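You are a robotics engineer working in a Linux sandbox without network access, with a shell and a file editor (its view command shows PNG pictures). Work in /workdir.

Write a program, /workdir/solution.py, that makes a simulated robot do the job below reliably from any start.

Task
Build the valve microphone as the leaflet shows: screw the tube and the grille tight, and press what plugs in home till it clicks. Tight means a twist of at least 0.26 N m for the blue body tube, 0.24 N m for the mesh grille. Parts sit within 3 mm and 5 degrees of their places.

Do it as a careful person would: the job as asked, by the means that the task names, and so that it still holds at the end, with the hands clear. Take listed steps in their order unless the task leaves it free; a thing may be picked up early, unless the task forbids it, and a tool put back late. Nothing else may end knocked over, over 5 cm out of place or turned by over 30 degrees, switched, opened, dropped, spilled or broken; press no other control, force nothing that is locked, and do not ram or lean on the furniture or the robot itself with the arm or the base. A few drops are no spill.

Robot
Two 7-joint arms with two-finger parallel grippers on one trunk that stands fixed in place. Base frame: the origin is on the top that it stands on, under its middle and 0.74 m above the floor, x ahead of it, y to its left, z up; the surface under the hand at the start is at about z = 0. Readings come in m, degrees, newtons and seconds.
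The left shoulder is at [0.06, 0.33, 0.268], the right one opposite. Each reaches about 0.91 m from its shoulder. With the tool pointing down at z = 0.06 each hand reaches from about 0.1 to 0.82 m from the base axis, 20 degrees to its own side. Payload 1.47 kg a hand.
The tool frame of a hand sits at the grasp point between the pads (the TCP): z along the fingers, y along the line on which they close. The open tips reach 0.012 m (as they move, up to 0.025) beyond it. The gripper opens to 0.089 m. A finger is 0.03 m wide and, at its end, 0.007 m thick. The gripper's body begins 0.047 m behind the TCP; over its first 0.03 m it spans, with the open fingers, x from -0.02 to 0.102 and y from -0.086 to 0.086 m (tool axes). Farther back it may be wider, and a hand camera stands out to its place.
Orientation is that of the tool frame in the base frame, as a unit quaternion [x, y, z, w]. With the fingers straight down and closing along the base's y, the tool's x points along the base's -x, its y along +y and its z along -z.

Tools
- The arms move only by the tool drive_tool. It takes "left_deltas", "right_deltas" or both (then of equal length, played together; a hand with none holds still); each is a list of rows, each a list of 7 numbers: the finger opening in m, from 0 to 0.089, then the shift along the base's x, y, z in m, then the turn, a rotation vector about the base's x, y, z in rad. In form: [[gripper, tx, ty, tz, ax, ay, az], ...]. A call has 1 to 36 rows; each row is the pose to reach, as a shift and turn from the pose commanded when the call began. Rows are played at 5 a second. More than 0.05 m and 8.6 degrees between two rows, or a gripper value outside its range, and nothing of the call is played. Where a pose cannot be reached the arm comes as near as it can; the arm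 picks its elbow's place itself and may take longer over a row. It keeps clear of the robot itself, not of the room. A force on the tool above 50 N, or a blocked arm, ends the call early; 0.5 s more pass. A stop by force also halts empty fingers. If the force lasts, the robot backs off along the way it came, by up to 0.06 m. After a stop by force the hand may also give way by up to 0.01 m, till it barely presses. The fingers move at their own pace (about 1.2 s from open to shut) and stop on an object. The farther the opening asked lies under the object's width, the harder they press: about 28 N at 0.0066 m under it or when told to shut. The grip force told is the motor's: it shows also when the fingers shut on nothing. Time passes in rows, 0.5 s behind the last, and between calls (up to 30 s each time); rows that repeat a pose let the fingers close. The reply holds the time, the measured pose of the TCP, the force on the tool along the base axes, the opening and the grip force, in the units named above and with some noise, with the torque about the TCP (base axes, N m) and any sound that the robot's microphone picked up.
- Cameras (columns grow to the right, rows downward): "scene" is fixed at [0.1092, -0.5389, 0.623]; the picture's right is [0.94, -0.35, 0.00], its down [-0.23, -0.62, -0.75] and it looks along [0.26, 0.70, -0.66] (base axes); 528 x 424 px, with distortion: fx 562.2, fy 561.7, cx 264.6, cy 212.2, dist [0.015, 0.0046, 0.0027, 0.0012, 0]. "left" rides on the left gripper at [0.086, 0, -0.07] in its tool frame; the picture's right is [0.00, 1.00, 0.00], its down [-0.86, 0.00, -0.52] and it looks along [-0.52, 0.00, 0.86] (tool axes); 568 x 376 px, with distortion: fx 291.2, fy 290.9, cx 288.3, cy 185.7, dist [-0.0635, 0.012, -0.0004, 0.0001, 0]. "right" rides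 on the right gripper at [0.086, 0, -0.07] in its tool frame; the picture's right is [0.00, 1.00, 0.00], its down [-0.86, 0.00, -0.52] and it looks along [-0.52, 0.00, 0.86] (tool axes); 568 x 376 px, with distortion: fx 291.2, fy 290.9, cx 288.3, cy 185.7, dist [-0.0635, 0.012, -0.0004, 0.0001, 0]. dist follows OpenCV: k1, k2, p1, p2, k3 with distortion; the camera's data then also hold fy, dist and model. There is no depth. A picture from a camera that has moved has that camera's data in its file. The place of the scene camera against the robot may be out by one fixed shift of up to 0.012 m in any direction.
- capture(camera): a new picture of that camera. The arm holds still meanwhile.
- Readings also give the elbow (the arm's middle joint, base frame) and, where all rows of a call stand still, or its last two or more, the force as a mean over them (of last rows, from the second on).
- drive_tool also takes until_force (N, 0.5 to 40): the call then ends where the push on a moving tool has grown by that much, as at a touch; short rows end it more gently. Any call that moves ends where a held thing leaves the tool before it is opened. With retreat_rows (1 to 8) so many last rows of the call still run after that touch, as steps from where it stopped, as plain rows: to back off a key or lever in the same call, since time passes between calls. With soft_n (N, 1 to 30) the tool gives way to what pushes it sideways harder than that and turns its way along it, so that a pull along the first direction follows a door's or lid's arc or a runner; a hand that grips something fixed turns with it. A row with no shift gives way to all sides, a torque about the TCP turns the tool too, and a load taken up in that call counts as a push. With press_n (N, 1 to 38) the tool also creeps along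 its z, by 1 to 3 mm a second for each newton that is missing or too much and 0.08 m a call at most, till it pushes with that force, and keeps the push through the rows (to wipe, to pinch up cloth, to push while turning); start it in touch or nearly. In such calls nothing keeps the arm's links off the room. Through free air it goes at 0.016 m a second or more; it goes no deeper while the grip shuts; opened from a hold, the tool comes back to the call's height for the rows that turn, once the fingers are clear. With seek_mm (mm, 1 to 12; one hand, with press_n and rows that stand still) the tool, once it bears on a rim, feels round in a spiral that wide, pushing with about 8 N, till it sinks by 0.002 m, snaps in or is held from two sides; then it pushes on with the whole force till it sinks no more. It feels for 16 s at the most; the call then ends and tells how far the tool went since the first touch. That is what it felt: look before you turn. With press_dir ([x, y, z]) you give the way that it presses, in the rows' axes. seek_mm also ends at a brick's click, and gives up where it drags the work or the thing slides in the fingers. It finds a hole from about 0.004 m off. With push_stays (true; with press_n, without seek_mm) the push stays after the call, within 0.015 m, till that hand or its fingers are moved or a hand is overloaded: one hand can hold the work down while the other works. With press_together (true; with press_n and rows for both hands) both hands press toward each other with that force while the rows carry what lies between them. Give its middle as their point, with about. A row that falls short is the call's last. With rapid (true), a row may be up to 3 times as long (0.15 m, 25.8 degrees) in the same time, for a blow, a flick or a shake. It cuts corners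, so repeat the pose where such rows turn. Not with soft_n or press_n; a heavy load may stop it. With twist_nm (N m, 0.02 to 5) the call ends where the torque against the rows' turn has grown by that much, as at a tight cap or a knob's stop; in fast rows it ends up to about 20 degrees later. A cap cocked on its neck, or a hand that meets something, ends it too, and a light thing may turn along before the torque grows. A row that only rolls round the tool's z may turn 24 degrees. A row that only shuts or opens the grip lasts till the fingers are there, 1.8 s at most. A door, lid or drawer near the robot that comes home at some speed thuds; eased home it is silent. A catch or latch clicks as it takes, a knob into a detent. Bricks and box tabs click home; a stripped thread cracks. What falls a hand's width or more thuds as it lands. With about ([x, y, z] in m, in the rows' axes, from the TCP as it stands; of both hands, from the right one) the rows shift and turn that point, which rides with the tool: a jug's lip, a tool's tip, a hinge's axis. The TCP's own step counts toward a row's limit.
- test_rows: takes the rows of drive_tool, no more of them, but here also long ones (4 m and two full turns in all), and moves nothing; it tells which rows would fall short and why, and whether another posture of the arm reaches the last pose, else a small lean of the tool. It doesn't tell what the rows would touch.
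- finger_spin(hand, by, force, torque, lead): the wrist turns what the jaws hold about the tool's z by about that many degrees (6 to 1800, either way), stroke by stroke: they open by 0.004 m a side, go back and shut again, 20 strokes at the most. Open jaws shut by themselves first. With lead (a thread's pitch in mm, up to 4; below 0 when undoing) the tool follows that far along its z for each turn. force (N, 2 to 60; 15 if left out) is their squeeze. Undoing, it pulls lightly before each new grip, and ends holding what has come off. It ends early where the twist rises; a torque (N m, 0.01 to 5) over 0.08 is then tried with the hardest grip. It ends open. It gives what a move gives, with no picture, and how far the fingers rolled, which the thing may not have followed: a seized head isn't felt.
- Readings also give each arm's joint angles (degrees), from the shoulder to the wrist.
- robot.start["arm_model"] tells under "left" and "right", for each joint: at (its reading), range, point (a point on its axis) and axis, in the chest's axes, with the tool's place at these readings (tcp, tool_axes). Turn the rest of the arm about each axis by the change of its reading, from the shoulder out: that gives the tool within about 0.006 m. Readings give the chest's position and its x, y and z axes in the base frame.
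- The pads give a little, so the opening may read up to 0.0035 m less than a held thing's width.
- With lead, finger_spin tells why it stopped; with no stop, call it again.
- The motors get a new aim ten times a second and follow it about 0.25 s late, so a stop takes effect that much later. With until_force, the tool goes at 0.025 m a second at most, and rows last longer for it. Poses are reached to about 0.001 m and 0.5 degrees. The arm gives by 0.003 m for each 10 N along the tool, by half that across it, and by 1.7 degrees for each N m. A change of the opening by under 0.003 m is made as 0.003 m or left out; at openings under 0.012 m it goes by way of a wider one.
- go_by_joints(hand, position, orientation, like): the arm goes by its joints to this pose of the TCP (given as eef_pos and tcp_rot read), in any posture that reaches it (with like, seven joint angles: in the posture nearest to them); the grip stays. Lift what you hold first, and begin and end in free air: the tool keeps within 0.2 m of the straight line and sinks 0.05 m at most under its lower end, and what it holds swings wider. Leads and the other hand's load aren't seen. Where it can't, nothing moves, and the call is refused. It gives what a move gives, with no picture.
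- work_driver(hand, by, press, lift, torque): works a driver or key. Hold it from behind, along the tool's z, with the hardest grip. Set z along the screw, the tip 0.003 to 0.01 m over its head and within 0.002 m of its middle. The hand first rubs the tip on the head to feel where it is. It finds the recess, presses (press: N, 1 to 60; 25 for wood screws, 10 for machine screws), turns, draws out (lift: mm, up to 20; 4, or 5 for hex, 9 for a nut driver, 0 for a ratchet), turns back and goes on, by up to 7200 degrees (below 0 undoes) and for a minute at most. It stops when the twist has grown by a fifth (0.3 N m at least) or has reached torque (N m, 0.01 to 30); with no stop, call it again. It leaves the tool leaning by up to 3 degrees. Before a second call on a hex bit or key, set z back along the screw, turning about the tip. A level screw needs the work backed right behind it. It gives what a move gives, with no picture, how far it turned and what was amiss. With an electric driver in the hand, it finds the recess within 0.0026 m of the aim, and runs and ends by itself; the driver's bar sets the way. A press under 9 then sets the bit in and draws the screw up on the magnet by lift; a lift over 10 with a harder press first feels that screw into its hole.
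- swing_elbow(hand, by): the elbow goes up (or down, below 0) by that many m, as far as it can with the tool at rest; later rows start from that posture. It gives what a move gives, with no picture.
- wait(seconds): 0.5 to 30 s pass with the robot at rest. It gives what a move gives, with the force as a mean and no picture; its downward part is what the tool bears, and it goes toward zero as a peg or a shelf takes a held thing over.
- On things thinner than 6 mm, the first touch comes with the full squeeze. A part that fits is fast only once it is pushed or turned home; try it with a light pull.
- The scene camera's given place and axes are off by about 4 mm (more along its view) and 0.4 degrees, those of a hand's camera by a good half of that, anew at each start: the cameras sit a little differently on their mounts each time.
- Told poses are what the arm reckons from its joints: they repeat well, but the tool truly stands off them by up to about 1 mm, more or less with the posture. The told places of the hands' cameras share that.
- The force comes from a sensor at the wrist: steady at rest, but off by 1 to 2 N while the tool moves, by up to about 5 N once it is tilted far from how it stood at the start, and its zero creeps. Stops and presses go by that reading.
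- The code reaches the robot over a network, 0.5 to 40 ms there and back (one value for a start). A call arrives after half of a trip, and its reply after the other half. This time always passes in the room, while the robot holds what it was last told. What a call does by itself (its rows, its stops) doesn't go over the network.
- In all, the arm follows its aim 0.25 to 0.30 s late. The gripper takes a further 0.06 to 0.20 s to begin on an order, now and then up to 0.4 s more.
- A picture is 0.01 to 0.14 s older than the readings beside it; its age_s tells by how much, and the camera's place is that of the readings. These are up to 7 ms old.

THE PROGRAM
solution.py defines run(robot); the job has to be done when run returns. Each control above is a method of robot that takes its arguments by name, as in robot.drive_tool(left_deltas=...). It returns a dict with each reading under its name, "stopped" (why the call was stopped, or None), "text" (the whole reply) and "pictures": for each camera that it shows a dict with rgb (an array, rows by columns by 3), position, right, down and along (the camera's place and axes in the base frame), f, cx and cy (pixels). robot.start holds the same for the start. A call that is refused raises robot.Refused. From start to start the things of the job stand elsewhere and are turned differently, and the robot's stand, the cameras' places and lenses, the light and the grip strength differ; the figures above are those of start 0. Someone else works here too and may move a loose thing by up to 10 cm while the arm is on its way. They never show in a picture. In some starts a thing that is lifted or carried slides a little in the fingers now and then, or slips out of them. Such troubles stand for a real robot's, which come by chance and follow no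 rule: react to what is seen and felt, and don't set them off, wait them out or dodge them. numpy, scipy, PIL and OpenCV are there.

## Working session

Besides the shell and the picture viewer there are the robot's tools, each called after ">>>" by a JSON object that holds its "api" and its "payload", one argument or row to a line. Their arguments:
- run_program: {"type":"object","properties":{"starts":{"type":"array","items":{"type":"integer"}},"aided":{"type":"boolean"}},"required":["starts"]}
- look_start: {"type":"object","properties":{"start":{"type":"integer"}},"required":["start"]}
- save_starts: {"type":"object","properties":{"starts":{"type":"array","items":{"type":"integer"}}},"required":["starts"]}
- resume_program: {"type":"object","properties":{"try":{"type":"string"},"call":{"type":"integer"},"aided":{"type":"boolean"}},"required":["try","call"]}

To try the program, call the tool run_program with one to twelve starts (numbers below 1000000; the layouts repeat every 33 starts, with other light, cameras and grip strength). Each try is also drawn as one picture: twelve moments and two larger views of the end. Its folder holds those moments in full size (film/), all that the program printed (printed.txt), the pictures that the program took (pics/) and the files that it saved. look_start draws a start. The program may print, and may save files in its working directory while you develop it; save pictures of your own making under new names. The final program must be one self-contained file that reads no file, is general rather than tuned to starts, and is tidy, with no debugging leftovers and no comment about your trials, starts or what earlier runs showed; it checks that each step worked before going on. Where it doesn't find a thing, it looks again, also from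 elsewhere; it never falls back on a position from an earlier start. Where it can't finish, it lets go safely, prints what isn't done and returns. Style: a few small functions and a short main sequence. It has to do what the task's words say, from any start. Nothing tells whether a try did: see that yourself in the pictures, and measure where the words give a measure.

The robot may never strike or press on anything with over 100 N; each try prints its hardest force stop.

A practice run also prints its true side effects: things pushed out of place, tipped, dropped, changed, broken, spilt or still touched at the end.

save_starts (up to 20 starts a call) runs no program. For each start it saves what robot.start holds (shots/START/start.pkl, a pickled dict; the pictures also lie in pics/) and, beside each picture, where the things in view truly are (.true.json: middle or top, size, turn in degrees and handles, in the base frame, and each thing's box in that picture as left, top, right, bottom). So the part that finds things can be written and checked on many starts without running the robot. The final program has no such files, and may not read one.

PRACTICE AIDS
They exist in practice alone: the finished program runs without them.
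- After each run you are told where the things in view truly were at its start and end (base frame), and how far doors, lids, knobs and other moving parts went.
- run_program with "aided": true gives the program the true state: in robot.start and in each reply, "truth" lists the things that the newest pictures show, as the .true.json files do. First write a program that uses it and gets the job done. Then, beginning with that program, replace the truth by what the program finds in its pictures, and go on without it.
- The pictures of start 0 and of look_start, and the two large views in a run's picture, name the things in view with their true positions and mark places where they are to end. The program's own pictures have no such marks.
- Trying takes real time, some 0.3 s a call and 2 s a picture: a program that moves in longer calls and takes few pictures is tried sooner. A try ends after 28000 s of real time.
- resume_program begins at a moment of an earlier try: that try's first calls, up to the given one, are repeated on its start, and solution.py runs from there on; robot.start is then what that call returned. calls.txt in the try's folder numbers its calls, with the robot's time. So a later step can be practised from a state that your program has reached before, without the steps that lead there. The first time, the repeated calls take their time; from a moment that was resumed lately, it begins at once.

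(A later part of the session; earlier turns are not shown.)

```bash
cd /workdir; d=runs/041_start128; sed -n 1170,1215p $d/log.txt | cut -c1-330; sed -n 1268,1345p $d/log.txt | cut -c1-260
```

```text
== CHECKPOINT 865 held cpu=140
route [2.89 0.14 0.  ] 80
  #866 t=1352.3 go_by_joints hand=right -> p=[ 215.7 -639.5  280.5] F=[-0.5 -0.3  0.2] M=[ 0.07 -0.01  0.04] w=52.7 g=24.2 q=[ -31.  -24.  -46.  129. -163.  -46.  -22.] dq=1 
  #867 t=1353.7 go_by_joints hand=right -> p=[ 296.2 -580.5  384.4] F=[-0.7 -0.6  0.4] M=[0.08 0.05 0.09] w=52.7 g=23.9 q=[ -38.  -31.  -39.  134. -132.  -51.  -34.] dq=1 
  #868 t=1355.0 go_by_joints hand=right -> p=[ 319.  -541.7  519.4] F=[-0.7 -0.8  0.5] M=[0.04 0.13 0.11] w=52.7 g=23.9 q=[ -41.  -39.  -33.  140. -103.  -55.  -45.] dq=1 
  #869 t=1356.4 go_by_joints hand=right -> p=[ 278.6 -519.4  644.2] F=[-0.7 -0.4  0.4] M=[0.01 0.16 0.05] w=52.7 g=23.8 q=[-51. -44. -25. 144. -72. -64. -55.] dq=4 
  #870 t=1358.1 go_by_joints hand=right -> p=[ 298.8 -641.8  669.1] F=[-0.8 -0.6  0.4] M=[0.07 0.11 0.13] w=52.7 g=23.9 q=[-45. -44. -19. 140. -46. -27. -92.] dq=0 
  #871 t=1359.5 go_by_joints hand=right -> p=[ 324.6 -690.9  605.9] F=[-0.7 -0.8  0.4] M=[0.13 0.04 0.15] w=52.7 g=23.8 q=[ -41.  -42.  -12.  135.  -23.    7. -126.] dq=3 
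  #872 t=1361.0 go_by_joints hand=right -> p=[ 383.1 -613.9  502.3] F=[-0.6 -0.7  0.2] M=[0.13 0.   0.1 ] w=52.7 g=23.8 q=[ -40.  -40.   -3.  130.    7.   40. -164.] dq=0 
  #873 t=1363.0 go_by_joints hand=right -> p=[ 483.9 -381.9  350.4] F=[-0.5 -0.3  0.1] M=[ 0.06 -0.07  0.  ] w=52.7 g=23.9 q=[  -9.  -19.   -2.  119.    7.   69. -106.] dq=0 
  #874 t=1364.9 go_by_joints hand=right -> p=[ 385.1 -163.4  257.7] F=[ 0.3 -0.4  0. ] M=[ 0.06 -0.02 -0.03] w=52.7 g=24.2 q=[ 16.   2.   6. 109.   8.  97. -49.] dq=7 
  #875 t=1366.8 go_by_joints hand=right -> p=[209.1 -64.9 238.4] F=[-0.2 -0.2 -0.1] M=[ 0.05 -0.06 -0.02] w=52.7 g=23.8 q=[ 52.  23.   2.  98.   8. 125.   9.] dq=2 
  #876 t=1368.4 drive_tool right_deltas=3x[ 43.     0.08  -0.02 -19.66   0.25  -0.02   0.11] until_force=8 -> p=[208.9 -65.1 219.1] F=[-0.2 -0.2 -0.1] M=[ 0.06 -0.06 -0.02] w=52.7 g=24.1 
  #877 t=1369.4 wait seconds=0.5 -> p=[208.9 -65.1 219.2] F=[-0.23 -0.23  0.  ] M=[ 0.06 -0.06 -0.02] w=52.7 g=23.8 
  #878 capture right
vantage left 12.36 [-0.08  0.21  0.19] 0.38
route [1.9 1.7 0. ] 224
  #879 t=1374.5 go_by_joints hand=left -> p=[376.9 698.  392.3] F=[ 0.9 -0.3 -0.7] M=[0.03 0.17 0.1 ] w=72.1 g=0.1 q=[-35.   1.   1.  94. -31.  89. -22.] dq=10 
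  #880 t=1376.1 go_by_joints hand=left -> p=[543.2 624.6 529.6] F=[-0.3 -0.7  0.5] M=[-0.08  0.03  0.07] w=72.1 g=0.1 q=[ -4. -11. -13. 103. -57.  53.  -1.] dq=1 
  #881 t=1378.3 go_by_joints hand=left -> p=[604.7 368.3 623.4] F=[-0.6 -0.8  0.4] M=[-0.07  0.12  0.06] w=72.1 g=0.1 q=[ 18. -22. -19. 112. -84.  18.  21.] dq=0 
  #882 t=1380.0 go_by_joints hand=left -> p=[417.6  94.1 609.3] F=[-0.7 -1.1 -0.2] M=[-0.01  0.06  0.05] w=72.1 g=0.1 q=[  38.  -38.  -19.  124. -106.  -18.   40.] dq=4 
  #883 t=1382.2 go_by_joints hand=left -> p=[140.   73.1 484.3] F=[ 0.1 -0.2 -1.6] M=[-0.14  0.09 -0.15] w=72.1 g=0.0 q=[  59.  -52.  -20.  135. -134.  -54.   63.] dq=4 
  #884 t=1383.9 go_by_joints hand=left -> p=[208.4  93.  306.9] F=[-0.1 -0.5 -1. ] M=[-0.03  0.04 -0.08] w=72.1 g=0.0 q=[  46.  -40.  -25.  150. -140.  -49.   15.] dq=3 
  #885 t=1384.9 wait seconds=0.5 -> p=[209.1 -65.5 218.9] F=[-0.35 -0.15  0.09] M=[ 0.07 -0.09  0.  ] w=52.7 g=24.2 
  #886 capture left
in hand grille 0.60 c=[199.  -75.2 253.5] tilt=0.2 c=[199.  -76.  253.3] tilt=0.2 0.09 TRUE [199. -76. 252.] tilt=1 yaw=24.0
relate grille [0.66 0.43 0.57 0.45] [-0.49  0.    0.36] [ 0.    0.15 -0.01] [-1.03 -0.29  0.35] [ 0.03  0.04 -0.32] [-0.27  0.04  0.72] c=[198.6 -75.7 253.8] tilt=0.1 TRUE [199. -76. 252.] tilt=1 yaw=24.0
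  #887 t=1386.7 drive_tool right_deltas=2x[43.   -0.65  0.02 -0.27  0.09 -0.07  0.41] -> p=[209.1 -65.4 218.8] F=[-0.4 -0.1  0. ] M=[ 0.06 -0.1   0.01] w=52.7 g=23.9 
  #888 t=1389.3 drive_tool right_deltas=6x[ 43.    -0.65  -0.08 -49.17   0.03  -0.07  -0.12] until_force=4 -> p=[207.5 -65.  178. ] F=[-0.3 -0.2 -0.3] M=[ 0.08 -0.09  0.  ] w=52.7 g=24.0 stopped in row 5 (right hand): the force on the tool changed by as much as was asked; the commanded pose now lies on the row's line, as far alo
TROUBLE the right hand met something on its way
MOVED brass ring [200. -75. 152.] -> [200. -75. 183.] by #889
  #889 t=1391.5 drive_tool right_deltas=8x[43.    0.    0.   30.76  0.    0.    0.  ] until_force=8 -> p=[207.9 -65.  209.3] F=[-0.4 -0.1 -0.7] M=[ 0.04 -0.07  0.01] w=52.7 g=24.5 
route [2.03 0.45 0.  ] 128
  #890 t=1393.9 go_by_joints hand=left -> p=[128.9  93.8 465.8] F=[ 0.1 -0.5 -1.3] M=[-0.08  0.08 -0.15] w=72.1 g=0.0 q=[  55.  -52.  -19.  135. -138.  -61.   67.] dq=4 
  #891 t=1395.4 go_by_joints hand=left -> p=[358.1  70.7 579.1] F=[-0.5 -1.  -0.5] M=[-0.04  0.01  0.01] w=72.1 g=0.0 q=[  44.  -42.  -19.  128. -117.  -24.   50.] dq=4 
  #892 t=1396.9 go_by_joints hand=left -> p=[549.8 255.4 632.3] F=[-0.9 -1.1  0. ] M=[-0.05  0.07  0.11] w=72.1 g=0.1 q=[  31.  -32.  -19.  120. -102.   14.   37.] dq=1 
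  #893 t=1398.4 go_by_joints hand=left -> p=[558.9 517.1 590.2] F=[-0.9 -0.4  0.6] M=[-0.13  0.07 -0.02] w=72.1 g=0.1 q=[ 20. -23. -20. 112. -85.  52.  21.] dq=1 
  #894 t=1399.7 go_by_joints hand=left -> p=[450.  666.6 492.7] F=[ 0.2 -0.3  0. ] M=[-0.03  0.05  0.11] w=72.1 g=0.1 q=[ -4. -11. -15. 103. -57.  75.  -1.] dq=1 
  #895 t=1401.0 go_by_joints hand=left -> p=[326.1 688.9 387.1] F=[ 0.4  0.2 -0.9] M=[0.01 0.14 0.08] w=72.1 g=0.0 q=[-12.   1. -25.  94. -31.  98. -22.] dq=14 
  #896 t=1402.6 go_by_joints hand=left -> p=[335.1 722.2 330.8] F=[ 0.4 -0.5 -0.4] M=[0.06 0.09 0.01] w=72.1 g=0.1 q=[-21.  -0. -34. 100.  -0.  80.   0.] dq=34 
MOVED brass ring [200. -75. 183.] -> [200. -75. 214.] by #897
  #897 t=1404.6 drive_tool right_deltas=5x[43.  0.  0. 30.  0.  0.  0.] until_force=8 -> p=[208.4 -65.3 239.7] F=[-0.3  0.  -0.6] M=[ 0.04 -0.07  0.01] w=52.7 g=23.5 
route [0.84 0.   0.  ] 8
MOVED brass ring [200. -75. 214.] -> [201. -75. 244.] by #898
  #898 t=1405.5 go_by_joints hand=right -> p=[208.6 -65.  270.2] F=[-0.3 -0.1 -0.7] M=[ 0.04 -0.06  0.01] w=52.7 g=23.8 q=[ 51.  21.   4.  96.   8. 129.  10.] dq=0 
MOVED brass ring [201. -75. 244.] -> [ 287. -139.  262.] by #899
hand over grille 0.08 (53, 0) 1.44 [ 0.3  -0.04  0.06]
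route [1.16 0.01 0.  ] 8
MOVED brass ring [ 344. -737.  309.] -> [ 484. -355.  236.] by #929
  #929 t=1448.5 go_by_joints hand=right -> p=[ 479.7 -347.7  263.6] F=[-0.4  0.2 -0.7] M=[-0.04 -0.07 -0.04] w=52.7 g=23.6 q=[-11.  -6.  -3. 119.  23.  76.  52.] dq=1 
MOVED brass ring [ 484. -355.  236.] -> [290. -41. 195.] by #930
  #930 t=1451.1 go_by_joints hand=right -> p=[304.8 -37.8 219.7] F=[-0.1  0.4 -1.1] M=[-0.03 -0.02  0.  ] w=52.7 g=23.9 q=[ 28. -12.  -0. 138.  46.  71. 104.] dq=1 
MOVED brass ring [290. -41. 195.] -> [290. -41.  39.] by #931
  #931 t=1452.4 go_by_joints hand=right -> p=[304.8 -37.8  63.8] F=[-0.2  0.3 -0.6] M=[-0.06 -0.06 -0.01] w=52.7 g=23.7 q=[ 28.   9.   2. 142.  58.  53.  83.] dq=0 
  #932 t=1454.2 drive_tool left_deltas=3x[65.  0.  0.  0.  0.  0.  0.] -> p=[337.7 124.1 255.4] F=[ 0.52 -0.08 -1.63] M=[-0.04  0.21 -0.05] w=64.9 g=0.1 
  #933 t=1455.2 wait seconds=0.5 -> p=[305.  -38.1  63.9] F=[-0.3   0.37 -0.77] M=[-0.06 -0.06 -0.01] w=52.7 g=23.5 
  #934 capture right
in hand grille 0.60 c=[315.4  -6.6  81.9] tilt=43.6 c=[316.   -6.7  81.9] tilt=43.6 0.01 TRUE [315.  -7.  81.] tilt=44 yaw=-96.0
route [0.45 0.   0.  ] 8
  #935 t=1457.3 go_by_joints hand=left -> p=[342.5  98.9 231.1] F=[ 0.8  0.2 -1.4] M=[-0.08  0.22 -0.05] w=64.9 g=0.1 q=[ 20. -10.  -0. 130.  32.  79. -73.] dq=1 
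  #936 t=1459.2 go_by_joints hand=left -> p=[347.3  76.5 205.5] F=[ 0.3 -0.3 -1.4] M=[-0.02  0.17 -0.08] w=64.9 g=0.0 q=[ 18.  -5.   3. 131.  37.  75. -18.] dq=5 
  #937 t=1461.0 go_by_joints hand=left -> p=[350.7  58.1 177.3] F=[ 0.8 -0.1 -0.9] M=[-0.02  0.2  -0.11] w=64.9 g=0.0 q=[ 17.  -1.   5. 132.  43.  70.  38.] dq=8 
  #938 t=1462.9 go_by_joints hand=left -> p=[353.2  43.7 148.3] F=[ 0.4 -0.3 -1.1] M=[-0.03  0.18 -0.12] w=64.9 g=0.0 q=[ 18.   3.   6. 134.  48.  65.  94.] dq=9 
  #939 t=1463.9 wait seconds=0.5 -> p=[305.  -38.1  63.9] F=[-0.27  0.36 -0.74] M=[-0.04 -0.04 -0.01] w=52.7 g=24.3 
  #940 capture left
  #941 t=1467.0 drive_tool left_deltas=7x[ 65.   -22.85 -30.62 -40.45   0.08  -0.17  -0.01] until_force=8 -> p=[330.7  13.8 107. ] F=[ 0.2  0.  -1.4] M=[-0.06  0.15 -0.08] w=64.9 g=0.2 
  #942 t=1468.0 wait seconds=0.5 -> p=[305.  -38.1  63.9] F=[-0.28  0.33 -0.75] M=[-0.07 -0.04  0.01] w=52.7 g=24.1 
  #943 capture left
sight load [0.61 0.49 0.29 0.55 0.28] [ 0.01  0.04 -0.01] [ 0.03  0.01 -0.07] [ 0.45  0.89 -0.09]
  #944 t=1469.4 drive_tool left_deltas=2x[65.   -4.33 -5.15 -6.38 -0.17  0.1   0.03] until_force=8 -> p=[325.8   8.7 101.2] F=[ 0.5 -0.2 -1.3] M=[-0.06  0.19 -0.11] w=64.9 g=0.1 
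  #945 t=1471.8 drive_tool left_deltas=9x[ 65.    -5.42  -8.31 -11.27  -0.17   0.1    0.03] until_force=3.5 -> p=[320.9   0.3  89.6] F=[ 0.8 -0.1 -1.2] M=[-0.04  0.22 -0.13] w=64.9 g=0.1 
  #946 t=1473.5 drive_tool left_deltas=3x[42.  0.  0.  0.  0.  0.  0.] -> p=[320.6   0.4  89.9] F=[-0.04  0.23 -0.28] M=[-0.08  0.27 -0.15] w=53.0 g=28.0 
MOVED brass ring [290. -41.  39.] -> [289. -46.  11.] by #947
  #947 t=1475.9 drive_tool right_deltas=3x[72.7  0.   0.   0.   0.   0.   0. ] -> p=[304.8 -37.3  63.7] F=[-0.24  0.16 -0.17] M=[ 0.   -0.06 -0.03] w=72.8 g=0.0 
  #948 t=1479.1 drive_tool right_deltas=7x[ 72.7   24.99 -32.89  43.52   0.     0.     0.  ] until_force=8 -> p=[329.7 -70.6 107.6] F=[-0.5  0.4  0. ] M=[-0.04 -0.07 -0.04] w=72.8 g=0.0 
  #949 t=1480.1 wait seconds=0.5 -> p=[329.5 -70.6 107.4] F=[-0.49  0.33  0.02] M=[-0.02 -0.07 -0.05] w=72.8 g=0.0 
  #950 capture left
in hand grille 0.47 c=[315.7  -7.3  81. ] tilt=44.1 c=[315.7  -5.7  81.7] tilt=43.4 0.27 TRUE [315.  -8.  81.] tilt=44 yaw=-96.0
route [1.22 0.1  0.  ] 128
  #951 t=1482.2 go_by_joints hand=right -> p=[ 308.7 -178.4  148. ] F=[-0.5  0.  -0.1] M=[ 0.01 -0.07 -0.01] w=72.8 g=0.1 q=[ 24.   2.  -3. 130.  13.  85.  92.] dq=6 
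  #952 t=1483.9 go_by_joints hand=right -> p=[ 469.8 -335.4  339.3] F=[-0.7 -0.3  0.3] M=[ 0.03 -0.11 -0.06] w=72.8 g=0.0 q=[-10. -12.  -2. 113.  20.  83.  43.] dq=0 
  #953 t=1485.2 go_by_joints hand=right -> p=[ 450.8 -531.9  344.3] F=[-0.7  0.   0.1] M=[ 0.   -0.13 -0.03] w=72.8 g=0.1 q=[-29.  -7.  -3. 106.  10.  82.  20.] dq=2 
  #954 t=1487.2 go_by_joints hand=right -> p=[ 347.5 -708.1  355.6] F=[-0.8 -0.5  0.3] M=[ 0.09 -0.13  0.  ] w=72.8 g=0.1 q=[-38.  -3. -14. 100.  -1.  80.  -2.] dq=15 
  #955 t=1489.1 go_by_joints hand=right -> p=[ 334.7 -722.3  330.7] F=[-0.7 -0.3  0.1] M=[ 0.05 -0.12  0.  ] w=72.8 g=0.0 q=[-39.  -0. -16. 100.   0.  80.  -0.] dq=16 
seat grille [12.87 13.38 13.39]
== CHECKPOINT 955 held cpu=151
route [1.55 0.   0.  ] 32
  #956 t=1491.6 go_by_joints hand=left -> p=[347.9 -54.2 392.2] F=[ 0.4 -0.4 -1.6] M=[-0.02  0.14 -0.12] w=53.0 g=27.7 q=[ 28. -13.   6. 114.  45.  71. 121.] dq=1 
  #957 t=1493.7 go_by_joints hand=left -> p=[257.9 -55.1 379.7] F=[ 0.7 -0.3 -1.6] M=[ 0.01  0.19 -0.08] w=53.0 g=28.1 q=[ 54. -12.  -7. 111.  32.  82.  50.] dq=3 
  #958 t=1495.9 go_by_joints hand=left -> p=[195.  -30.  366.2] F=[ 0.3 -0.3 -1.3] M=[ 0.04  0.12 -0.01] w=53.0 g=27.7 q=[ 79. -12. -21. 108.  19.  94. -21.] dq=4 
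  #959 t=1498.0 go_by_joints hand=left -> p=[277.6 -15.3 369.2] F=[ 0.2 -0.8 -1.4] M=[ 0.1   0.09 -0.01] w=53.0 g=28.2 q=[ 83. -12. -28. 105.   6.  89. -91.] dq=4 
  #960 t=1500.2 go_by_joints hand=left -> p=[360.3   6.4 385.9] F=[ 0.4 -0.8 -1.3] M=[0.1  0.09 0.04] w=53.0 g=27.9 q=[  88.  -11.  -36.  102.   -7.   85. -162.] dq=3 
  #961 t=1501.3 go_by_joints hand=left -> p=[198.8 -73.5 274. ] F=[ 0.5 -0.5 -1.3] M=[0.06 0.11 0.04] w=53.0 g=28.5 q=[ 106.  -11.  -33.  119.   -6.   71. -163.] dq=4 
  #962 t=1502.6 drive_tool left_deltas=2x[42.    0.38 -0.13 -9.54 -0.08 -0.24  0.15] until_force=8 -> p=[199.6 -73.6 264.1] F=[ 0.3 -0.5 -1.2] M=[0.05 0.06 0.03] w=53.0 g=27.6 
  #963 t=1503.6 wait seconds=0.5 -> p=[ 334.8 -722.2  331. ] F=[-0.77 -0.31  0.47] M=[ 0.06 -0.14  0.  ] w=72.8 g=0.0 
  #964 capture left
vantage right 3.18 [0.22 0.04 0.05] 0.12
route [0.98 0.12 0.  ] 80
  #965 t=1506.0 go_by_joints hand=right -> p=[ 310.9 -686.1  288.1] F=[-0.3 -0.6  0.4] M=[ 0.1  -0.08 -0.02] w=72.8 g=0.1 q=[-39.   4. -16. 100.   0.  90.  -0.] dq=0 
  #966 t=1507.7 go_by_joints hand=right -> p=[ 448.3 -354.   341.7] F=[-0.5 -0.1  0.2] M=[ 0.01 -0.1  -0.03] w=72.8 g=0.1 q=[-15.   3.   5.  94.  10. 107.  14.] dq=13 
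  #967 t=1509.5 go_by_joints hand=right -> p=[319.1 -50.7 320.2] F=[-0.3  0.   0.2] M=[ 0.02 -0.08  0.  ] w=72.8 g=0.1 q=[ 33.  15.   1.  87.  20. 120.  27.] dq=1 
  #968 t=1510.5 go_by_joints hand=right -> p=[318.8 -50.4 239.7] F=[-0.2 -0.2  0.5] M=[ 0.04 -0.1  -0.02] w=72.8 g=0.0 q=[ 33.  17.   2.  98.  19. 108.  24.] dq=1 
  #969 t=1511.6 wait seconds=0.5 -> p=[319.3 -51.3 239. ] F=[-0.5  -0.01  0.22] M=[ 0.01 -0.12  0.02] w=72.8 g=0.1 
  #970 capture right
in hand grille 0.54 c=[199.8 -73.7 252.7] tilt=0.4 c=[200.  -74.3 251.8] tilt=0.2 0.32 TRUE [199. -74. 251.] tilt=1 yaw=-81.0
relate grille [0.41 0.34 0.67 0.49] [-0.42  0.07  0.78] [ 0.14 -0.21  0.  ] [1.01 0.58 1.07] [ 0.13  0.08 -0.01] [ 0.8  -0.2  -0.44] c=[200.  -74.1 251.9] tilt=0.3 TRUE [199. -74. 251.] tilt=1 yaw=-81.0
  #971 t=1513.5 drive_tool left_deltas=2x[42.   -0.08  0.04  1.13  0.12 -0.46 -1.19] -> p=[199.3 -73.3 265.2] F=[ 0.5 -0.8 -1.4] M=[0.11 0.11 0.04] w=53.0 g=27.9 
  #972 t=1516.2 drive_tool left_deltas=6x[ 42.     0.32  -0.26 -48.77   0.31   0.34   0.05] until_force=4 -> p=[199.6 -73.6 216.6] F=[ 0.3 -0.7 -0.8] M=[0.09 0.08 0.03] w=53.0 g=27.3 
  #973 t=1517.2 wait seconds=0.5 -> p=[319.3 -51.3 238.9] F=[-0.52  0.02  0.19] M=[ 0.01 -0.09  0.01] w=72.8 g=0.1 
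  #974 capture left
  #975 t=1518.3 wait seconds=0.5 -> p=[319.3 -51.3 238.9] F=[-0.53  0.02  0.18] M=[ 0.02 -0.11  0.01] w=72.8 g=0.0 
  #976 capture right
in hand grille 0.43 c=[199.8 -73.9 205.4] tilt=0.5 c=[199.9 -74.2 204.3] tilt=0.3 0.38 TRUE [200. -74. 204.] tilt=1 yaw=-83.0
relate grille [0.33 0.27 0.49 0.47] [-0.13  0.01  0.11] [0.13 0.3  0.  ] [-1.    1.1  -0.39] [0.04 0.03 0.3 ] [0.73 0.08 0.25] c=[199.8 -74.  205.3] tilt=0.8 TRUE [200. -74. 204.] tilt=1 yaw=-83.0
  #977 t=1520.3 drive_tool left_deltas=3x[42.   -1.1   1.03 -4.63 -0.14 -0.93 -0.07] -> p=[198.9 -72.9 212.1] F=[ 0.39 -0.93 -1.12] M=[0.1  0.06 0.04] w=53.0 g=28.2 
  #978 t=1521.3 drive_tool left_deltas=2x[42.   -0.24  0.14 -0.02 -0.11  0.09 -0.04] -> p=[198.9 -73.  212.1] F=[ 0.2 -1.  -1.1] M=[0.13 0.05 0.05] w=53.0 g=27.9 
  #979 t=1522.3 drive_tool left_deltas=2x[42.   -0.24  0.2  -0.02 -0.11  0.09 -0.04] -> p=[198.9 -73.  212.1] F=[ 0.2 -0.9 -1. ] M=[0.11 0.06 0.04] w=53.0 g=27.9 
  #980 t=1523.3 drive_tool left_deltas=2x[42.   -0.24  0.2  -0.02 -0.11  0.09 -0.04] -> p=[198.1 -73.1 212. ] F=[-0.2 -0.7 -0.9] M=[ 0.08 -0.01  0.04] w=53.0 g=27.2 
== CHECKPOINT 980 presented cpu=155
  #981 t=1524.8 wait seconds=1 -> p=[319.3 -51.3 238.9] F=[-0.55 -0.01  0.2 ] M=[ 0.03 -0.11 -0.01] w=72.8 g=0.0 
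  #982 t=1526.1 drive_tool left_deltas=15x[ 42.     0.4    0.43 -14.93   0.11  -0.27  -0.06] until_force=3 -> p=[197.7 -73.2 210.2] F=[ 0.3 -0.7 -0.3] M=[0.09 0.08 0.04] w=53.0 g=28.5 stopped in row 4 (left hand): the force on the tool changed by as much as wa
  #983 t=1527.2 wait seconds=0.5 -> p=[319.3 -51.3 238.9] F=[-0.56 -0.02  0.16] M=[ 0.02 -0.08  0.  ] w=72.8 g=0.1 
entered grille 11.13 c=[198.  -73.6 198.8] tilt=0.1 TRUE [198. -74. 198.] tilt=1 yaw=-83.0
  #984 t=1528.5 drive_tool left_deltas=4x[42.   -0.1   0.4  -0.78  0.09  0.01  0.  ] -> p=[198.  -72.5 210.4] F=[-0.56 -3.24 -1.25] M=[0.01 0.1  0.01] w=53.0 g=27.7 
```

```bash
cd /workdir; cat src/55_grips.py; cat src/20_parts.py
```

```text
# ---------------------------------------------------------------- grips

DOWN = turn("y", 180)
ROUND = tuple(range(0, 360, 15))
THREADED = ("tube", "grille")
SLIM = ("circuit board", "post", "pop screen")  # these could pass between the points that stand for the gripper
Grasp = namedtuple("Grasp", "pose width opening cost kind")

# How a part is held for fitting: width, rolls round its axis, and heights on it of the finger tips, best first.
TOP_GRIPS = {
    "base": [(53, ROUND, (48, 52))],
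    "transformer": [(13.9, ROUND, (17, 18.5, 20, 21.5))],
    "capacitor": [(10.5, ROUND, (32.5, 34))],
    "valve": [(16, ROUND, (30, 33, 36))],
    "circuit board": [(11.6, (90, 270), (73, 76))],
    "rubber ring": [(22, ROUND, (0.5, 2))],
    "tube": [(51.8, ROUND, (52, 58, 64))],
    "brass ring": [(56.4, ROUND, (0.5, 2, 3.5))],
    "capsule": [(32, (0, 180), (17, 20, 22))],
    "grille": [(53, ROUND, (22, 28, 34))],
    "post": [(13.9, (0, 180), (102, 110)), (7.8, (90, 270), (102, 110))],
    "pop screen": [(7, (90, 270), (82, 88))],
}
# How a lying part is taken across: width, rolls, heights on it up to which the fingers reach, and how far they pass its axis.
SIDE_GRIPS = {
    "transformer": [(13.9, ROUND, (15.5, 14, 17), (6, 4.5, 3))],
    "capacitor": [(10.5, ROUND, (27, 22, 17), (4.5, 3.5, 2.5))],
    "valve": [(16, ROUND, (27, 22, 32), (7, 5, 3.5))],
    "tube": [(51.8, ROUND, (46, 38, 54, 30), (14, 9, 5))],
    "grille": [(54, ROUND, (18, 24, 12), (14, 9, 5))],
}
# How a flat part is taken by the corners of slanted fingers, which serves both where it lies and for fitting it:
# width, rolls, the height on it at which it is best held, and the height that the fingers stay above as far aside as given last.
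FLAT_GRIPS = {
    "circuit board": [(22, (0, 180), 84, 79, 2.5)],
    "capsule": [(32, (0, 180), 25, 4, 30)],
    "post": [(13.9, (0, 180), 110, 85, 30), (7.8, (90, 270), 110, 85, 30)],
    "pop screen": [(81, (0, 180), 64.5, 40, 30)],
}
# How a part that lies hemmed in is taken across some axis, only to carry it out into the open: width, the height on the part and
# the slants of that axis, rolls, where on it the fingers begin, how far they lean, and how far they pass it.
LEANS, ENDWISE = (0, 15, 30, 45), (90, 270)
LOOSE_GRIPS = {
    "transformer": [(13.9, 0, (0,), ROUND, (12, 20), (0, 20), (6, 4.5)), (28.5, 14.2, ENDWISE, (0,), (-7, -15), LEANS, (6, 4))],
    "capacitor": [(10.5, 0, (0,), ROUND, (24, 34), (0, 20), (4, 3)), (42.6, 21.3, ENDWISE, (0,), (-6, -15), LEANS, (4, 2.5))],
    "valve": [(16, 0, (0,), ROUND, (28, 37), (0, 20), (7, 5)), (54, 27, ENDWISE, (0,), (-7, -15), LEANS, (6.5, 4))],
    "circuit board": [(4.8, 0, (0,), ROUND, (90,), (0,), (4, 2.8)), (30, 0, (0,), (0, 180), (15, 25, 35, 45), (0,), (2.2,))],
    "capsule": [(32, 25, (-38, -19, 19, 38, 142, 161, 199, 218), (0, 180), (-6, -15), LEANS, (5, 3)),
                (41, 20.5, ENDWISE, (0, 180), (-6, -15), LEANS, (5, 3))],
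}
WALL_WIDTHS = {"rubber ring": 8, "brass ring": 10}  # a ring that is hemmed in is taken by its wall, which flat pads find so thick


def grasp(width, gap, cost, roll, pitch, height, across=0.0, depth=0.0):
    """A grasp in a part's frame: the point of its axis at this height lies so far across the pads and behind their tips."""
    at_pads = shift(across * MM, 0, finger_tip(width * MM) - depth * MM)
    return Grasp(turn("z", roll) @ shift(z=height * MM) @ turn("y", pitch) @ DOWN @ inv(at_pads),
                 width * MM, (width + 2 * gap) * MM, cost, (width, pitch))


@cache
def top_grasps(name):
    """Grasps for fitting a part, the upright ones cheapest."""
    pitches, gaps = {0: 0, -14: 1.5, 14: 1.5, -28: 4, 28: 4}, (6, 3.5)
    if name in THREADED:
        pitches = {0: 0}
    elif name == "rubber ring":  # it would squash between the fingers, so they spread inside it
        pitches, gaps = {0: 0}, (-5,)
    return [grasp(width, gap, 0.4 * k + 0.3 * j + 0.1 * (gaps[0] - gap) + cost, roll, pitch, tip, -15 * np.sign(pitch) * ("ring" in name))
            for k, (width, rolls, tips) in enumerate(TOP_GRIPS[name])
            for (j, tip), roll, (pitch, cost), gap in product(enumerate(tips), rolls, pitches.items(), gaps)
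            ] + [g for grip in FLAT_GRIPS.get(name, ()) for g in slanted_grasps(*grip)]


def slanted_grasps(width, rolls, middle, lowest, aside):
    options = []
    for pitch, side, roll, past, gap in product(range(30, 136, 15), (-1, 1), rolls, (5, 4, 3), (6, 3.5, 2.5)):
        cosine, sine = np.cos(np.radians(pitch)), np.sin(np.radians(pitch))
        cost = 2 + abs(pitch - 50) / 30 + 0.8 * (5 - past) + 0.1 * (6 - gap) ** 2
        if pitch <= 90:
            corner, along = max(middle, lowest + sine * min((past + aside) / cosine, 30)), min(past / cosine, 15)
            options.append(grasp(width, gap, cost, roll, side * pitch, corner - along * sine, side * (15 - along), past - along * cosine))
        else:
            options.append(grasp(width, gap, cost, roll, side * pitch, middle + past * cosine / sine, -side * 15, past / sine))
    return options


@cache
def side_grasps(name):
    options = []
    for width, rolls, edges, depths in SIDE_GRIPS[name]:
        for (j, edge), (k, depth), roll, side, lean, gap in product(enumerate(edges), enumerate(depths), rolls, (-1, 1),
                                                                    (0, -12, 12, -24, 24), (6, 3.5, 2.2)):
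            slant = np.tan(np.radians(lean))
            edge -= max(slant * depth, -slant * (width / 2 + 6))
            cost = 0.25 * j + 2 * (1 - depth / depths[0]) + abs(lean) / 12 + 0.15 * (6 - gap) + 1.5 * (gap < 3)
            if (side, lean) != (1, -24):  # there the camera would be in the other hand's way
                options.append(grasp(width, gap, cost, roll, side * (90 + lean), edge, 15 * side, depth))
    return options


@cache
def loose_grasps(name):
    options = []
    for roll, tip, gap in product(ROUND * (name in WALL_WIDTHS), (0.5, 2.5), (6, 3.5)):
        g = grasp(WALL_WIDTHS[name], gap + 5 - WALL_WIDTHS[name] / 2, 6 + tip / 2 - 0.15 * gap, 0, 0, tip)
        options.append(g._replace(pose=turn("z", roll) @ shift(y=0.0228) @ g.pose, kind="loose"))
    for k, (width, height, slants, rolls, edges, leans, depths) in enumerate(LOOSE_GRIPS.get(name, ())):
        for slant, roll, side, edge, lean, depth, gap in product(slants, rolls, (-1, 1), edges, leans, depths, (6, 3.5)):
            cost, along = 5 + k + lean / 20 + 0.6 * (depths[0] - depth) + 0.15 * (6 - gap), depth / np.cos(np.radians(lean))
            g = grasp(width, gap, cost, roll, side * (90 + lean), edge - along * np.sin(np.radians(lean)), -15 * side, along)
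            if edge > -15 or not lean:
                options.append(g._replace(pose=shift(z=height * MM) @ turn("x", slant) @ g.pose, kind="loose"))
    return options


@cache
def foot_grasps(name):
    """Grasps for a part that stands on its head."""
    width = SIDE_GRIPS[name][0][0]
    return [grasp(width, 6, abs(pitch) / 25, roll, 180 + pitch, 17) for roll, pitch in product(ROUND, (0, -15, 15))]


@cache
def cloud(opening):
    """Points on the gripper, opened by so many mm, and the room that each should have."""
    shapes = gripper(min(opening * MM, OPEN))
    fineness = [(0.004, 0.003)] * 2 + [(0.008, 0.003)] * 2 + [(0.014, 0.008)] * 2 + [(0.021, 0.012)] * 6
    patches = [skin(shape, spacing) for shape, (spacing, _) in zip(shapes, fineness)]
    return np.concatenate(patches), np.repeat([margin for _, margin in fineness], [len(p) for p in patches])


@cache
def studs(name):
    return sparse(surface(name)[0], 0.005)


def crowding(room, margin):
    """A cost for each row of clearances: nothing where all have their margin, 10 at a touch."""
    return 10 * np.square(np.maximum(1 - room / margin, 0)).reshape(len(room), -1).max(1)


def cheapest(cost, further):
    """The index with the least cost + further(indices), and that sum. The second part is only worked out where it may matter."""
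    best, least = None, NEVER
    order = np.argsort(cost)
    for chunk in np.array_split(order, len(order) // 80 + 1):
        if not len(chunk) or cost[chunk[0]] >= least:
            break
        total = cost[chunk] + further(chunk)
        if total.min() < least:
            best, least = chunk[total.argmin()], total.min()
    return best, least
# ---------------------------------------------------------------- the things

FACING = turn("y", 90)

SHAPES = {
    "base": [rod("slate", 150, 0, 11.8), rod("steel", 40, 12, 20, top=24, rims=()), rod("black", 20, 20, 32, rims=()),
             rod("steel", 30, 32, 46, top=50, rims=()), rod("steel", 53, 46, 62, rims=(1,)),
             rod("steel", 44.7, 62, 77.6, rims=(-1,)), rod("red", 11.2, 77.6, 84, 6.3, at=(-9.85, 9.1)),
             rod("black", 13.4, 77.6, 84, 8.7, at=(-11.3, -7.6)), rod("white", 15.5, 77.6, 84, 10.3, at=(12.65, 0)),
             bar("brass", 7.4, 35.8, 77.6, 84, (2.4, 30.6)), bar("steel", 15, 20.9, 11.8, 35.3, (8.2, 14.1), at=(56.6, 0))],
    "beige board": [bar("beige", 210, 210, 0, 9), bar("wood", 16, 40, 9, 21, at=(50, -60))]
    + [rod("wood", bore + 11, 9, 15, bore, at=(-60, y)) for bore, y in ((10.4, 60), (6.4, -7), (8.4, -67))],
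    "purple board": [bar("wood", 210, 250, 0, 8.5), bar("purple", 198, 238, 8, 9, rims=(1,)),
                     bar("wood", 14.6, 20.8, 9, 33, (8.4, 14.4), at=(60, 8)), rod("wood", 4.8, 9, 16, at=(-60, -5))],
    "tube": [rod("blue", 51.8, 0, 80, 45.4), rod("steel", 46.4, 80, 96, 38.8)],
    "pop screen": [bar("black", 14.6, 20.6, 0, 24, (8.4, 14.4)), rod("black", 81, -3.5, 3.5, axes=shift(z=0.0645) @ FACING)],
    "post": [bar("mirror", 7.8, 13.9, 0, 125)],
    "grille": [rod("steel", 54.2, 0, 13.5, 46.9), rod("void", 46.9, 13, 13.5, rims=()), rod("mesh", 53, 13.5, 46, rims=()), rod("mesh", 53, 46, 55, top=50, rims=()),
               rod("mesh", 50, 55, 62, top=38.6, rims=()), rod("mesh", 38.6, 62, 66, top=14, rims=())],
    "circuit board": [bar("green", 1.6, 30, 0, 76), bar("white", 11.6, 22, 74.6, 88.6), rod("gold", 4.8, 88.6, 96)],
    "rubber ring": [rod("rubber", 55, 0, 6.5, 46)],
    "brass ring": [rod("brass", 56.4, 0, 6.4, 47.2)],
    "capsule": [rod("black", 11.8, 0, 10), rod("ivory", 32, -6, 6, axes=shift(z=0.025) @ FACING),
                rod("foil", 24.7, -6.1, 6.1, axes=shift(z=0.025) @ FACING)],
    "capacitor": [rod("gold", 6, 0, 6.6), rod("red", 10.5, 6.6, 42.6)],
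    "transformer": [rod("gold", 8, 0, 6.5), rod("copper", 13.9, 6.5, 28.5)],
    "valve": [rod("gold", 10, 0, 6.5), rod("white", 16, 6.5, 15.5), rod("core", 10, 15.5, 42, rims=()),
              rod("steel", 13.4, 42, 47, rims=()), rod("steel", 13.4, 47, 52, top=6, rims=()),
              rod("glass", 16, 15.5, 47, rims=()), rod("glass", 16, 47, 54, top=7, rims=())],
}

DISCS = ("capsule", "pop screen")
HOLDERS = {"valve": ("beige board", -60, 60), "capacitor": ("beige board", -60, -7), "transformer": ("beige board", -60, -67),
           "circuit board": ("beige board", 50, -60), "capsule": ("purple board", -60, -5), "post": ("purple board", 60, 8),
           "pop screen": ("purple board", 60, -75)}


def finger_tip(opening):
    """How far beyond the TCP the finger tips stand; they swing on links of 55 mm."""
    return np.sqrt(0.055 ** 2 - (opening / 2 - 0.009) ** 2) - 0.030


def fingers(opening, rounding=1.7):
    """The two finger tips, as short as their rounded corners make them look, then the thicker parts behind them."""
    w, tip = opening / 2 / MM, finger_tip(opening) / MM
    slabs = ((29.4, 0.1, 7.6, 40, rounding), (33, 3, 13, 40, 14), (34, 3, 37, 70, 36))
    return [bar("black", wide, outer - inner, tip - back, tip - front, at=(0, side * (w + (inner + outer) / 2)), rims=(1,))
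            for wide, inner, outer, back, front in slabs for side in (-1, 1)]


def gripper(opening):
    w, tip = opening / 2 / MM, finger_tip(opening) / MM
    return fingers(opening, 0) + [bar("black", 40, 2 * w + 96, tip - 85, tip - 72), bar("black", 42, 104, -70, -47),
                               bar("black", 76, 104, -150, -70), bar("black", 26, 36, -120, -80, at=(-46, 0)),
                               bar("black", 26, 44, -96, -66, at=(91, 0)), bar("black", 60, 30, -128, -88, at=(62, 0))]


CAMERA = frame([0.0857, 0, -0.0711], [-0.517, 0, 0.856], [0, 1, 0])
```

```bash
cd /workdir; for s in 101 122; do d=runs/041_start$s; echo == $s; grep -n -B7 -A1 "TROUBLE" $d/log.txt | cut -c1-270; done
```

```text
== 101
803-  #586 t=897.1 wait seconds=0.5 -> p=[270.5 225.1 265.2] F=[ 0.98 -0.88 -1.01] M=[0.12 0.18 0.02] w=49.9 g=25.2 
804-  #587 capture left
805-in hand tube 0.62 c=[268.4 223.7 231. ] tilt=3.1 c=[270.5 225.2 232.9] tilt=0.5 0.16 TRUE [268. 223. 231.] tilt=3 yaw=-68.0
806-relate tube [0.67 0.56 0.58 0.39] [-0.4  -0.04  0.23] [ 0.12 -0.26 -0.01] [ 1.09 -0.05 -0.28] [-0.31  0.01  0.12] [ 0.53  0.9  -0.38] c=[268.9 223.9 230.8] tilt=2.8 TRUE [268. 223. 231.] tilt=3 yaw=-68.0
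807-  #588 t=899.0 drive_tool right_deltas=2x[40.8   0.37  0.2   1.89  1.69 -2.25 -0.63] -> p=[270.2 224.3 267.4] F=[ 0.7 -0.9 -1.1] M=[0.12 0.15 0.02] w=49.9 g=25.4 
808-MOVED rubber ring [272. 225.  74.] -> [269. 225.  66.] by #589
809-  #589 t=903.7 drive_tool right_deltas=12x[  40.8     0.67    1.   -102.31    0.02    0.2     0.1 ] until_force=4 -> p=[270.6 225.8 173.1] F=[ 1. -1. -1.] M=[0.13 0.18 0.02] w=49.9 g=25.2 stopped in row 11 (right hand): the force on the tool changed by as much as wa
810:TROUBLE the right hand met something on its way
811-  #590 t=907.5 drive_tool right_deltas=16x[40.8   0.    0.   72.28  0.    0.    0.  ] until_force=8 -> p=[271.3 225.9 246.1] F=[ 1.  -1.  -1.1] M=[0.13 0.17 0.03] w=49.9 g=25.0 
== 122
193-  #139 t=226.4 go_by_joints hand=right -> p=[ 442.  -201.6  322.5] F=[ 0.  -0.5 -0.2] M=[ 0.09  0.   -0.03] w=33.6 g=0.0 q=[10.  1.  6. 98.  4. 99.  7.] dq=9 
194-  #140 t=227.7 go_by_joints hand=right -> p=[352.2 -57.2 300.8] F=[-0.2 -0.4 -0.2] M=[ 0.06 -0.01 -0.03] w=33.6 g=0.0 q=[ 38.   8.   2.  94.   5. 105.  10.] dq=2 
195-  #141 t=228.9 go_by_joints hand=right -> p=[331.8 -74.8 180.9] F=[ 0.1 -0.6 -0.2] M=[ 0.08  0.03 -0.06] w=33.6 g=0.1 q=[ 38.  12.   2. 110.   5.  92.   8.] dq=2 
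196-  #142 t=229.9 wait seconds=0.5 -> p=[331.8 -75.  180.7] F=[-0.01 -0.67 -0.22] M=[ 0.08  0.01 -0.06] w=33.6 g=0.0 
197-  #143 capture right
198-in hand transformer 0.47 c=[ 246.5 -123.3  108.4] tilt=2.2 c=[ 246.7 -123.6  110.6] tilt=0.1 0.24 TRUE [ 246. -123.  108.] tilt=2 yaw=139.0
199-relate transformer [0.28 0.08 0.64 0.05] [-0.31 -0.07  0.33] [-0.03  1.01 -0.  ] [ 0.54  1.74 -0.04] [-0.    0.01  0.09] [ 0.02 -0.16 -0.16] c=[ 246.5 -123.2  108.1] tilt=1.2 TRUE [ 246. -123.  108.] tilt=2 yaw=139.0
200:TROUBLE the transformer or the base doesn't show where it should
201-  #144 t=231.6 drive_tool left_deltas=2x[2.9  0.   0.   1.89 0.   0.   0.  ] until_force=8 -> p=[ 246.5 -123.   141.9] F=[-0.2 -0.4 -0.4] M=[ 0.06 -0.02  0.  ] w=13.7 g=25.0 
--
875-  #639 t=946.7 go_by_joints hand=right -> p=[ 358.9 -177.3  148.7] F=[ 0.5 -0.9 -0.9] M=[ 0.16  0.07 -0.07] w=70.8 g=0.1 q=[ 14.   2. -11. 134.  37.  79.  34.] dq=11 
876-  #640 t=947.7 wait seconds=0.5 -> p=[ 358.9 -177.5  148.7] F=[ 0.45 -0.9  -1.03] M=[ 0.17  0.08 -0.07] w=70.8 g=0.1 
877-  #641 capture right
878-in hand tube 0.61 c=[286.3 -92.  232.6] tilt=0.7 c=[286.4 -91.8 232.5] tilt=0.5 0.29 TRUE [286. -92. 233.] tilt=0 yaw=21.0
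879-relate tube [0.54 0.49 0.71 0.49] [ 0.39 -0.05 -0.23] [ 0.01  0.15 -0.  ] [-1.11 -0.35 -0.21] [-0.02  0.16 -0.43] [ 0.28 -1.27 -0.37] c=[285.9 -92.2 232.8] tilt=0.8 TRUE [286. -92. 233.] tilt=0 yaw=21.0
880-  #642 t=949.6 drive_tool left_deltas=2x[40.8  -0.77  0.36 -0.42  0.15 -0.5   0.33] -> p=[285.7 -91.5 257.5] F=[-0.1 -0.3 -1.6] M=[ 0.05 -0.01  0.  ] w=52.1 g=27.8 
881-  #643 t=954.5 drive_tool left_deltas=12x[  40.8    -0.17   -0.04 -102.02   -0.38   -0.13   -0.26] until_force=4 -> p=[285.2 -91.9 157.9] F=[-0.5  0.  -1.5] M=[ 0.02 -0.04  0.  ] w=52.1 g=28.0 stopped in row 12 (left hand): the force on the tool changed by as much a
882:TROUBLE the left hand met something on its way
883-  #644 t=958.5 drive_tool left_deltas=17x[40.8   0.    0.   77.88  0.    0.    0.  ] until_force=8 -> p=[285.3 -91.4 236.3] F=[-0.1 -0.2 -1.8] M=[ 0.03 -0.03  0.  ] w=52.1 g=27.8 
--
959-  #698 t=1048.4 go_by_joints hand=right -> p=[ 286.9 -295.9  170.3] F=[ 0.5 -0.6 -0.7] M=[ 0.12 -0.02  0.04] w=88.8 g=0.0 q=[-41. -16.  -2. 160.  46.  89. 124.] dq=1 
960-  #699 t=1049.4 wait seconds=0.5 -> p=[ 286.8 -295.8  170.3] F=[ 0.52 -0.71 -0.91] M=[ 0.15 -0.02  0.04] w=88.8 g=0.1 
961-  #700 capture right
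962-in hand tube 0.57 c=[285.4 -93.2 221.7] tilt=0.7 c=[285.4 -91.9 232.4] tilt=0.5 0.45 TRUE [286. -94. 222.] tilt=1 yaw=126.0
963-relate tube [0.59 0.46 0.56 0.53] [ 0.17  0.02 -0.12] [-0.03  0.17  0.  ] [ 1.76  0.8  -1.36] [-0.13  0.2  -0.4 ] [-0.3  -1.32  0.31] c=[285.5 -93.5 221.8] tilt=0.6 TRUE [286. -94. 222.] tilt=1 yaw=126.0
964-  #701 t=1051.5 drive_tool left_deltas=3x[40.8   1.22  2.68  9.24 -0.34 -0.6  -0.32] -> p=[287.  -88.7 266.3] F=[-0.2 -0.1 -1.5] M=[ 0.03 -0.03 -0.01] w=50.1 g=25.2 
965-  #702 t=1056.4 drive_tool left_deltas=12x[  40.8    -0.38   -0.22 -101.56   -0.07   -0.23   -0.32] until_force=4 -> p=[286.6 -89.5 168. ] F=[-0.1 -0.2 -1.7] M=[ 0.04 -0.02  0.  ] w=50.1 g=25.3 stopped in row 12 (left hand): the force on the tool changed by as much 
966:TROUBLE the left hand met something on its way
967-  #703 t=1060.8 drive_tool left_deltas=19x[40.8   0.    0.   87.38  0.    0.    0.  ] until_force=8 -> p=[286.6 -89.5 255.6] F=[-0.2 -0.2 -1.7] M=[ 0.04 -0.03 -0.01] w=50.1 g=25.4 
```

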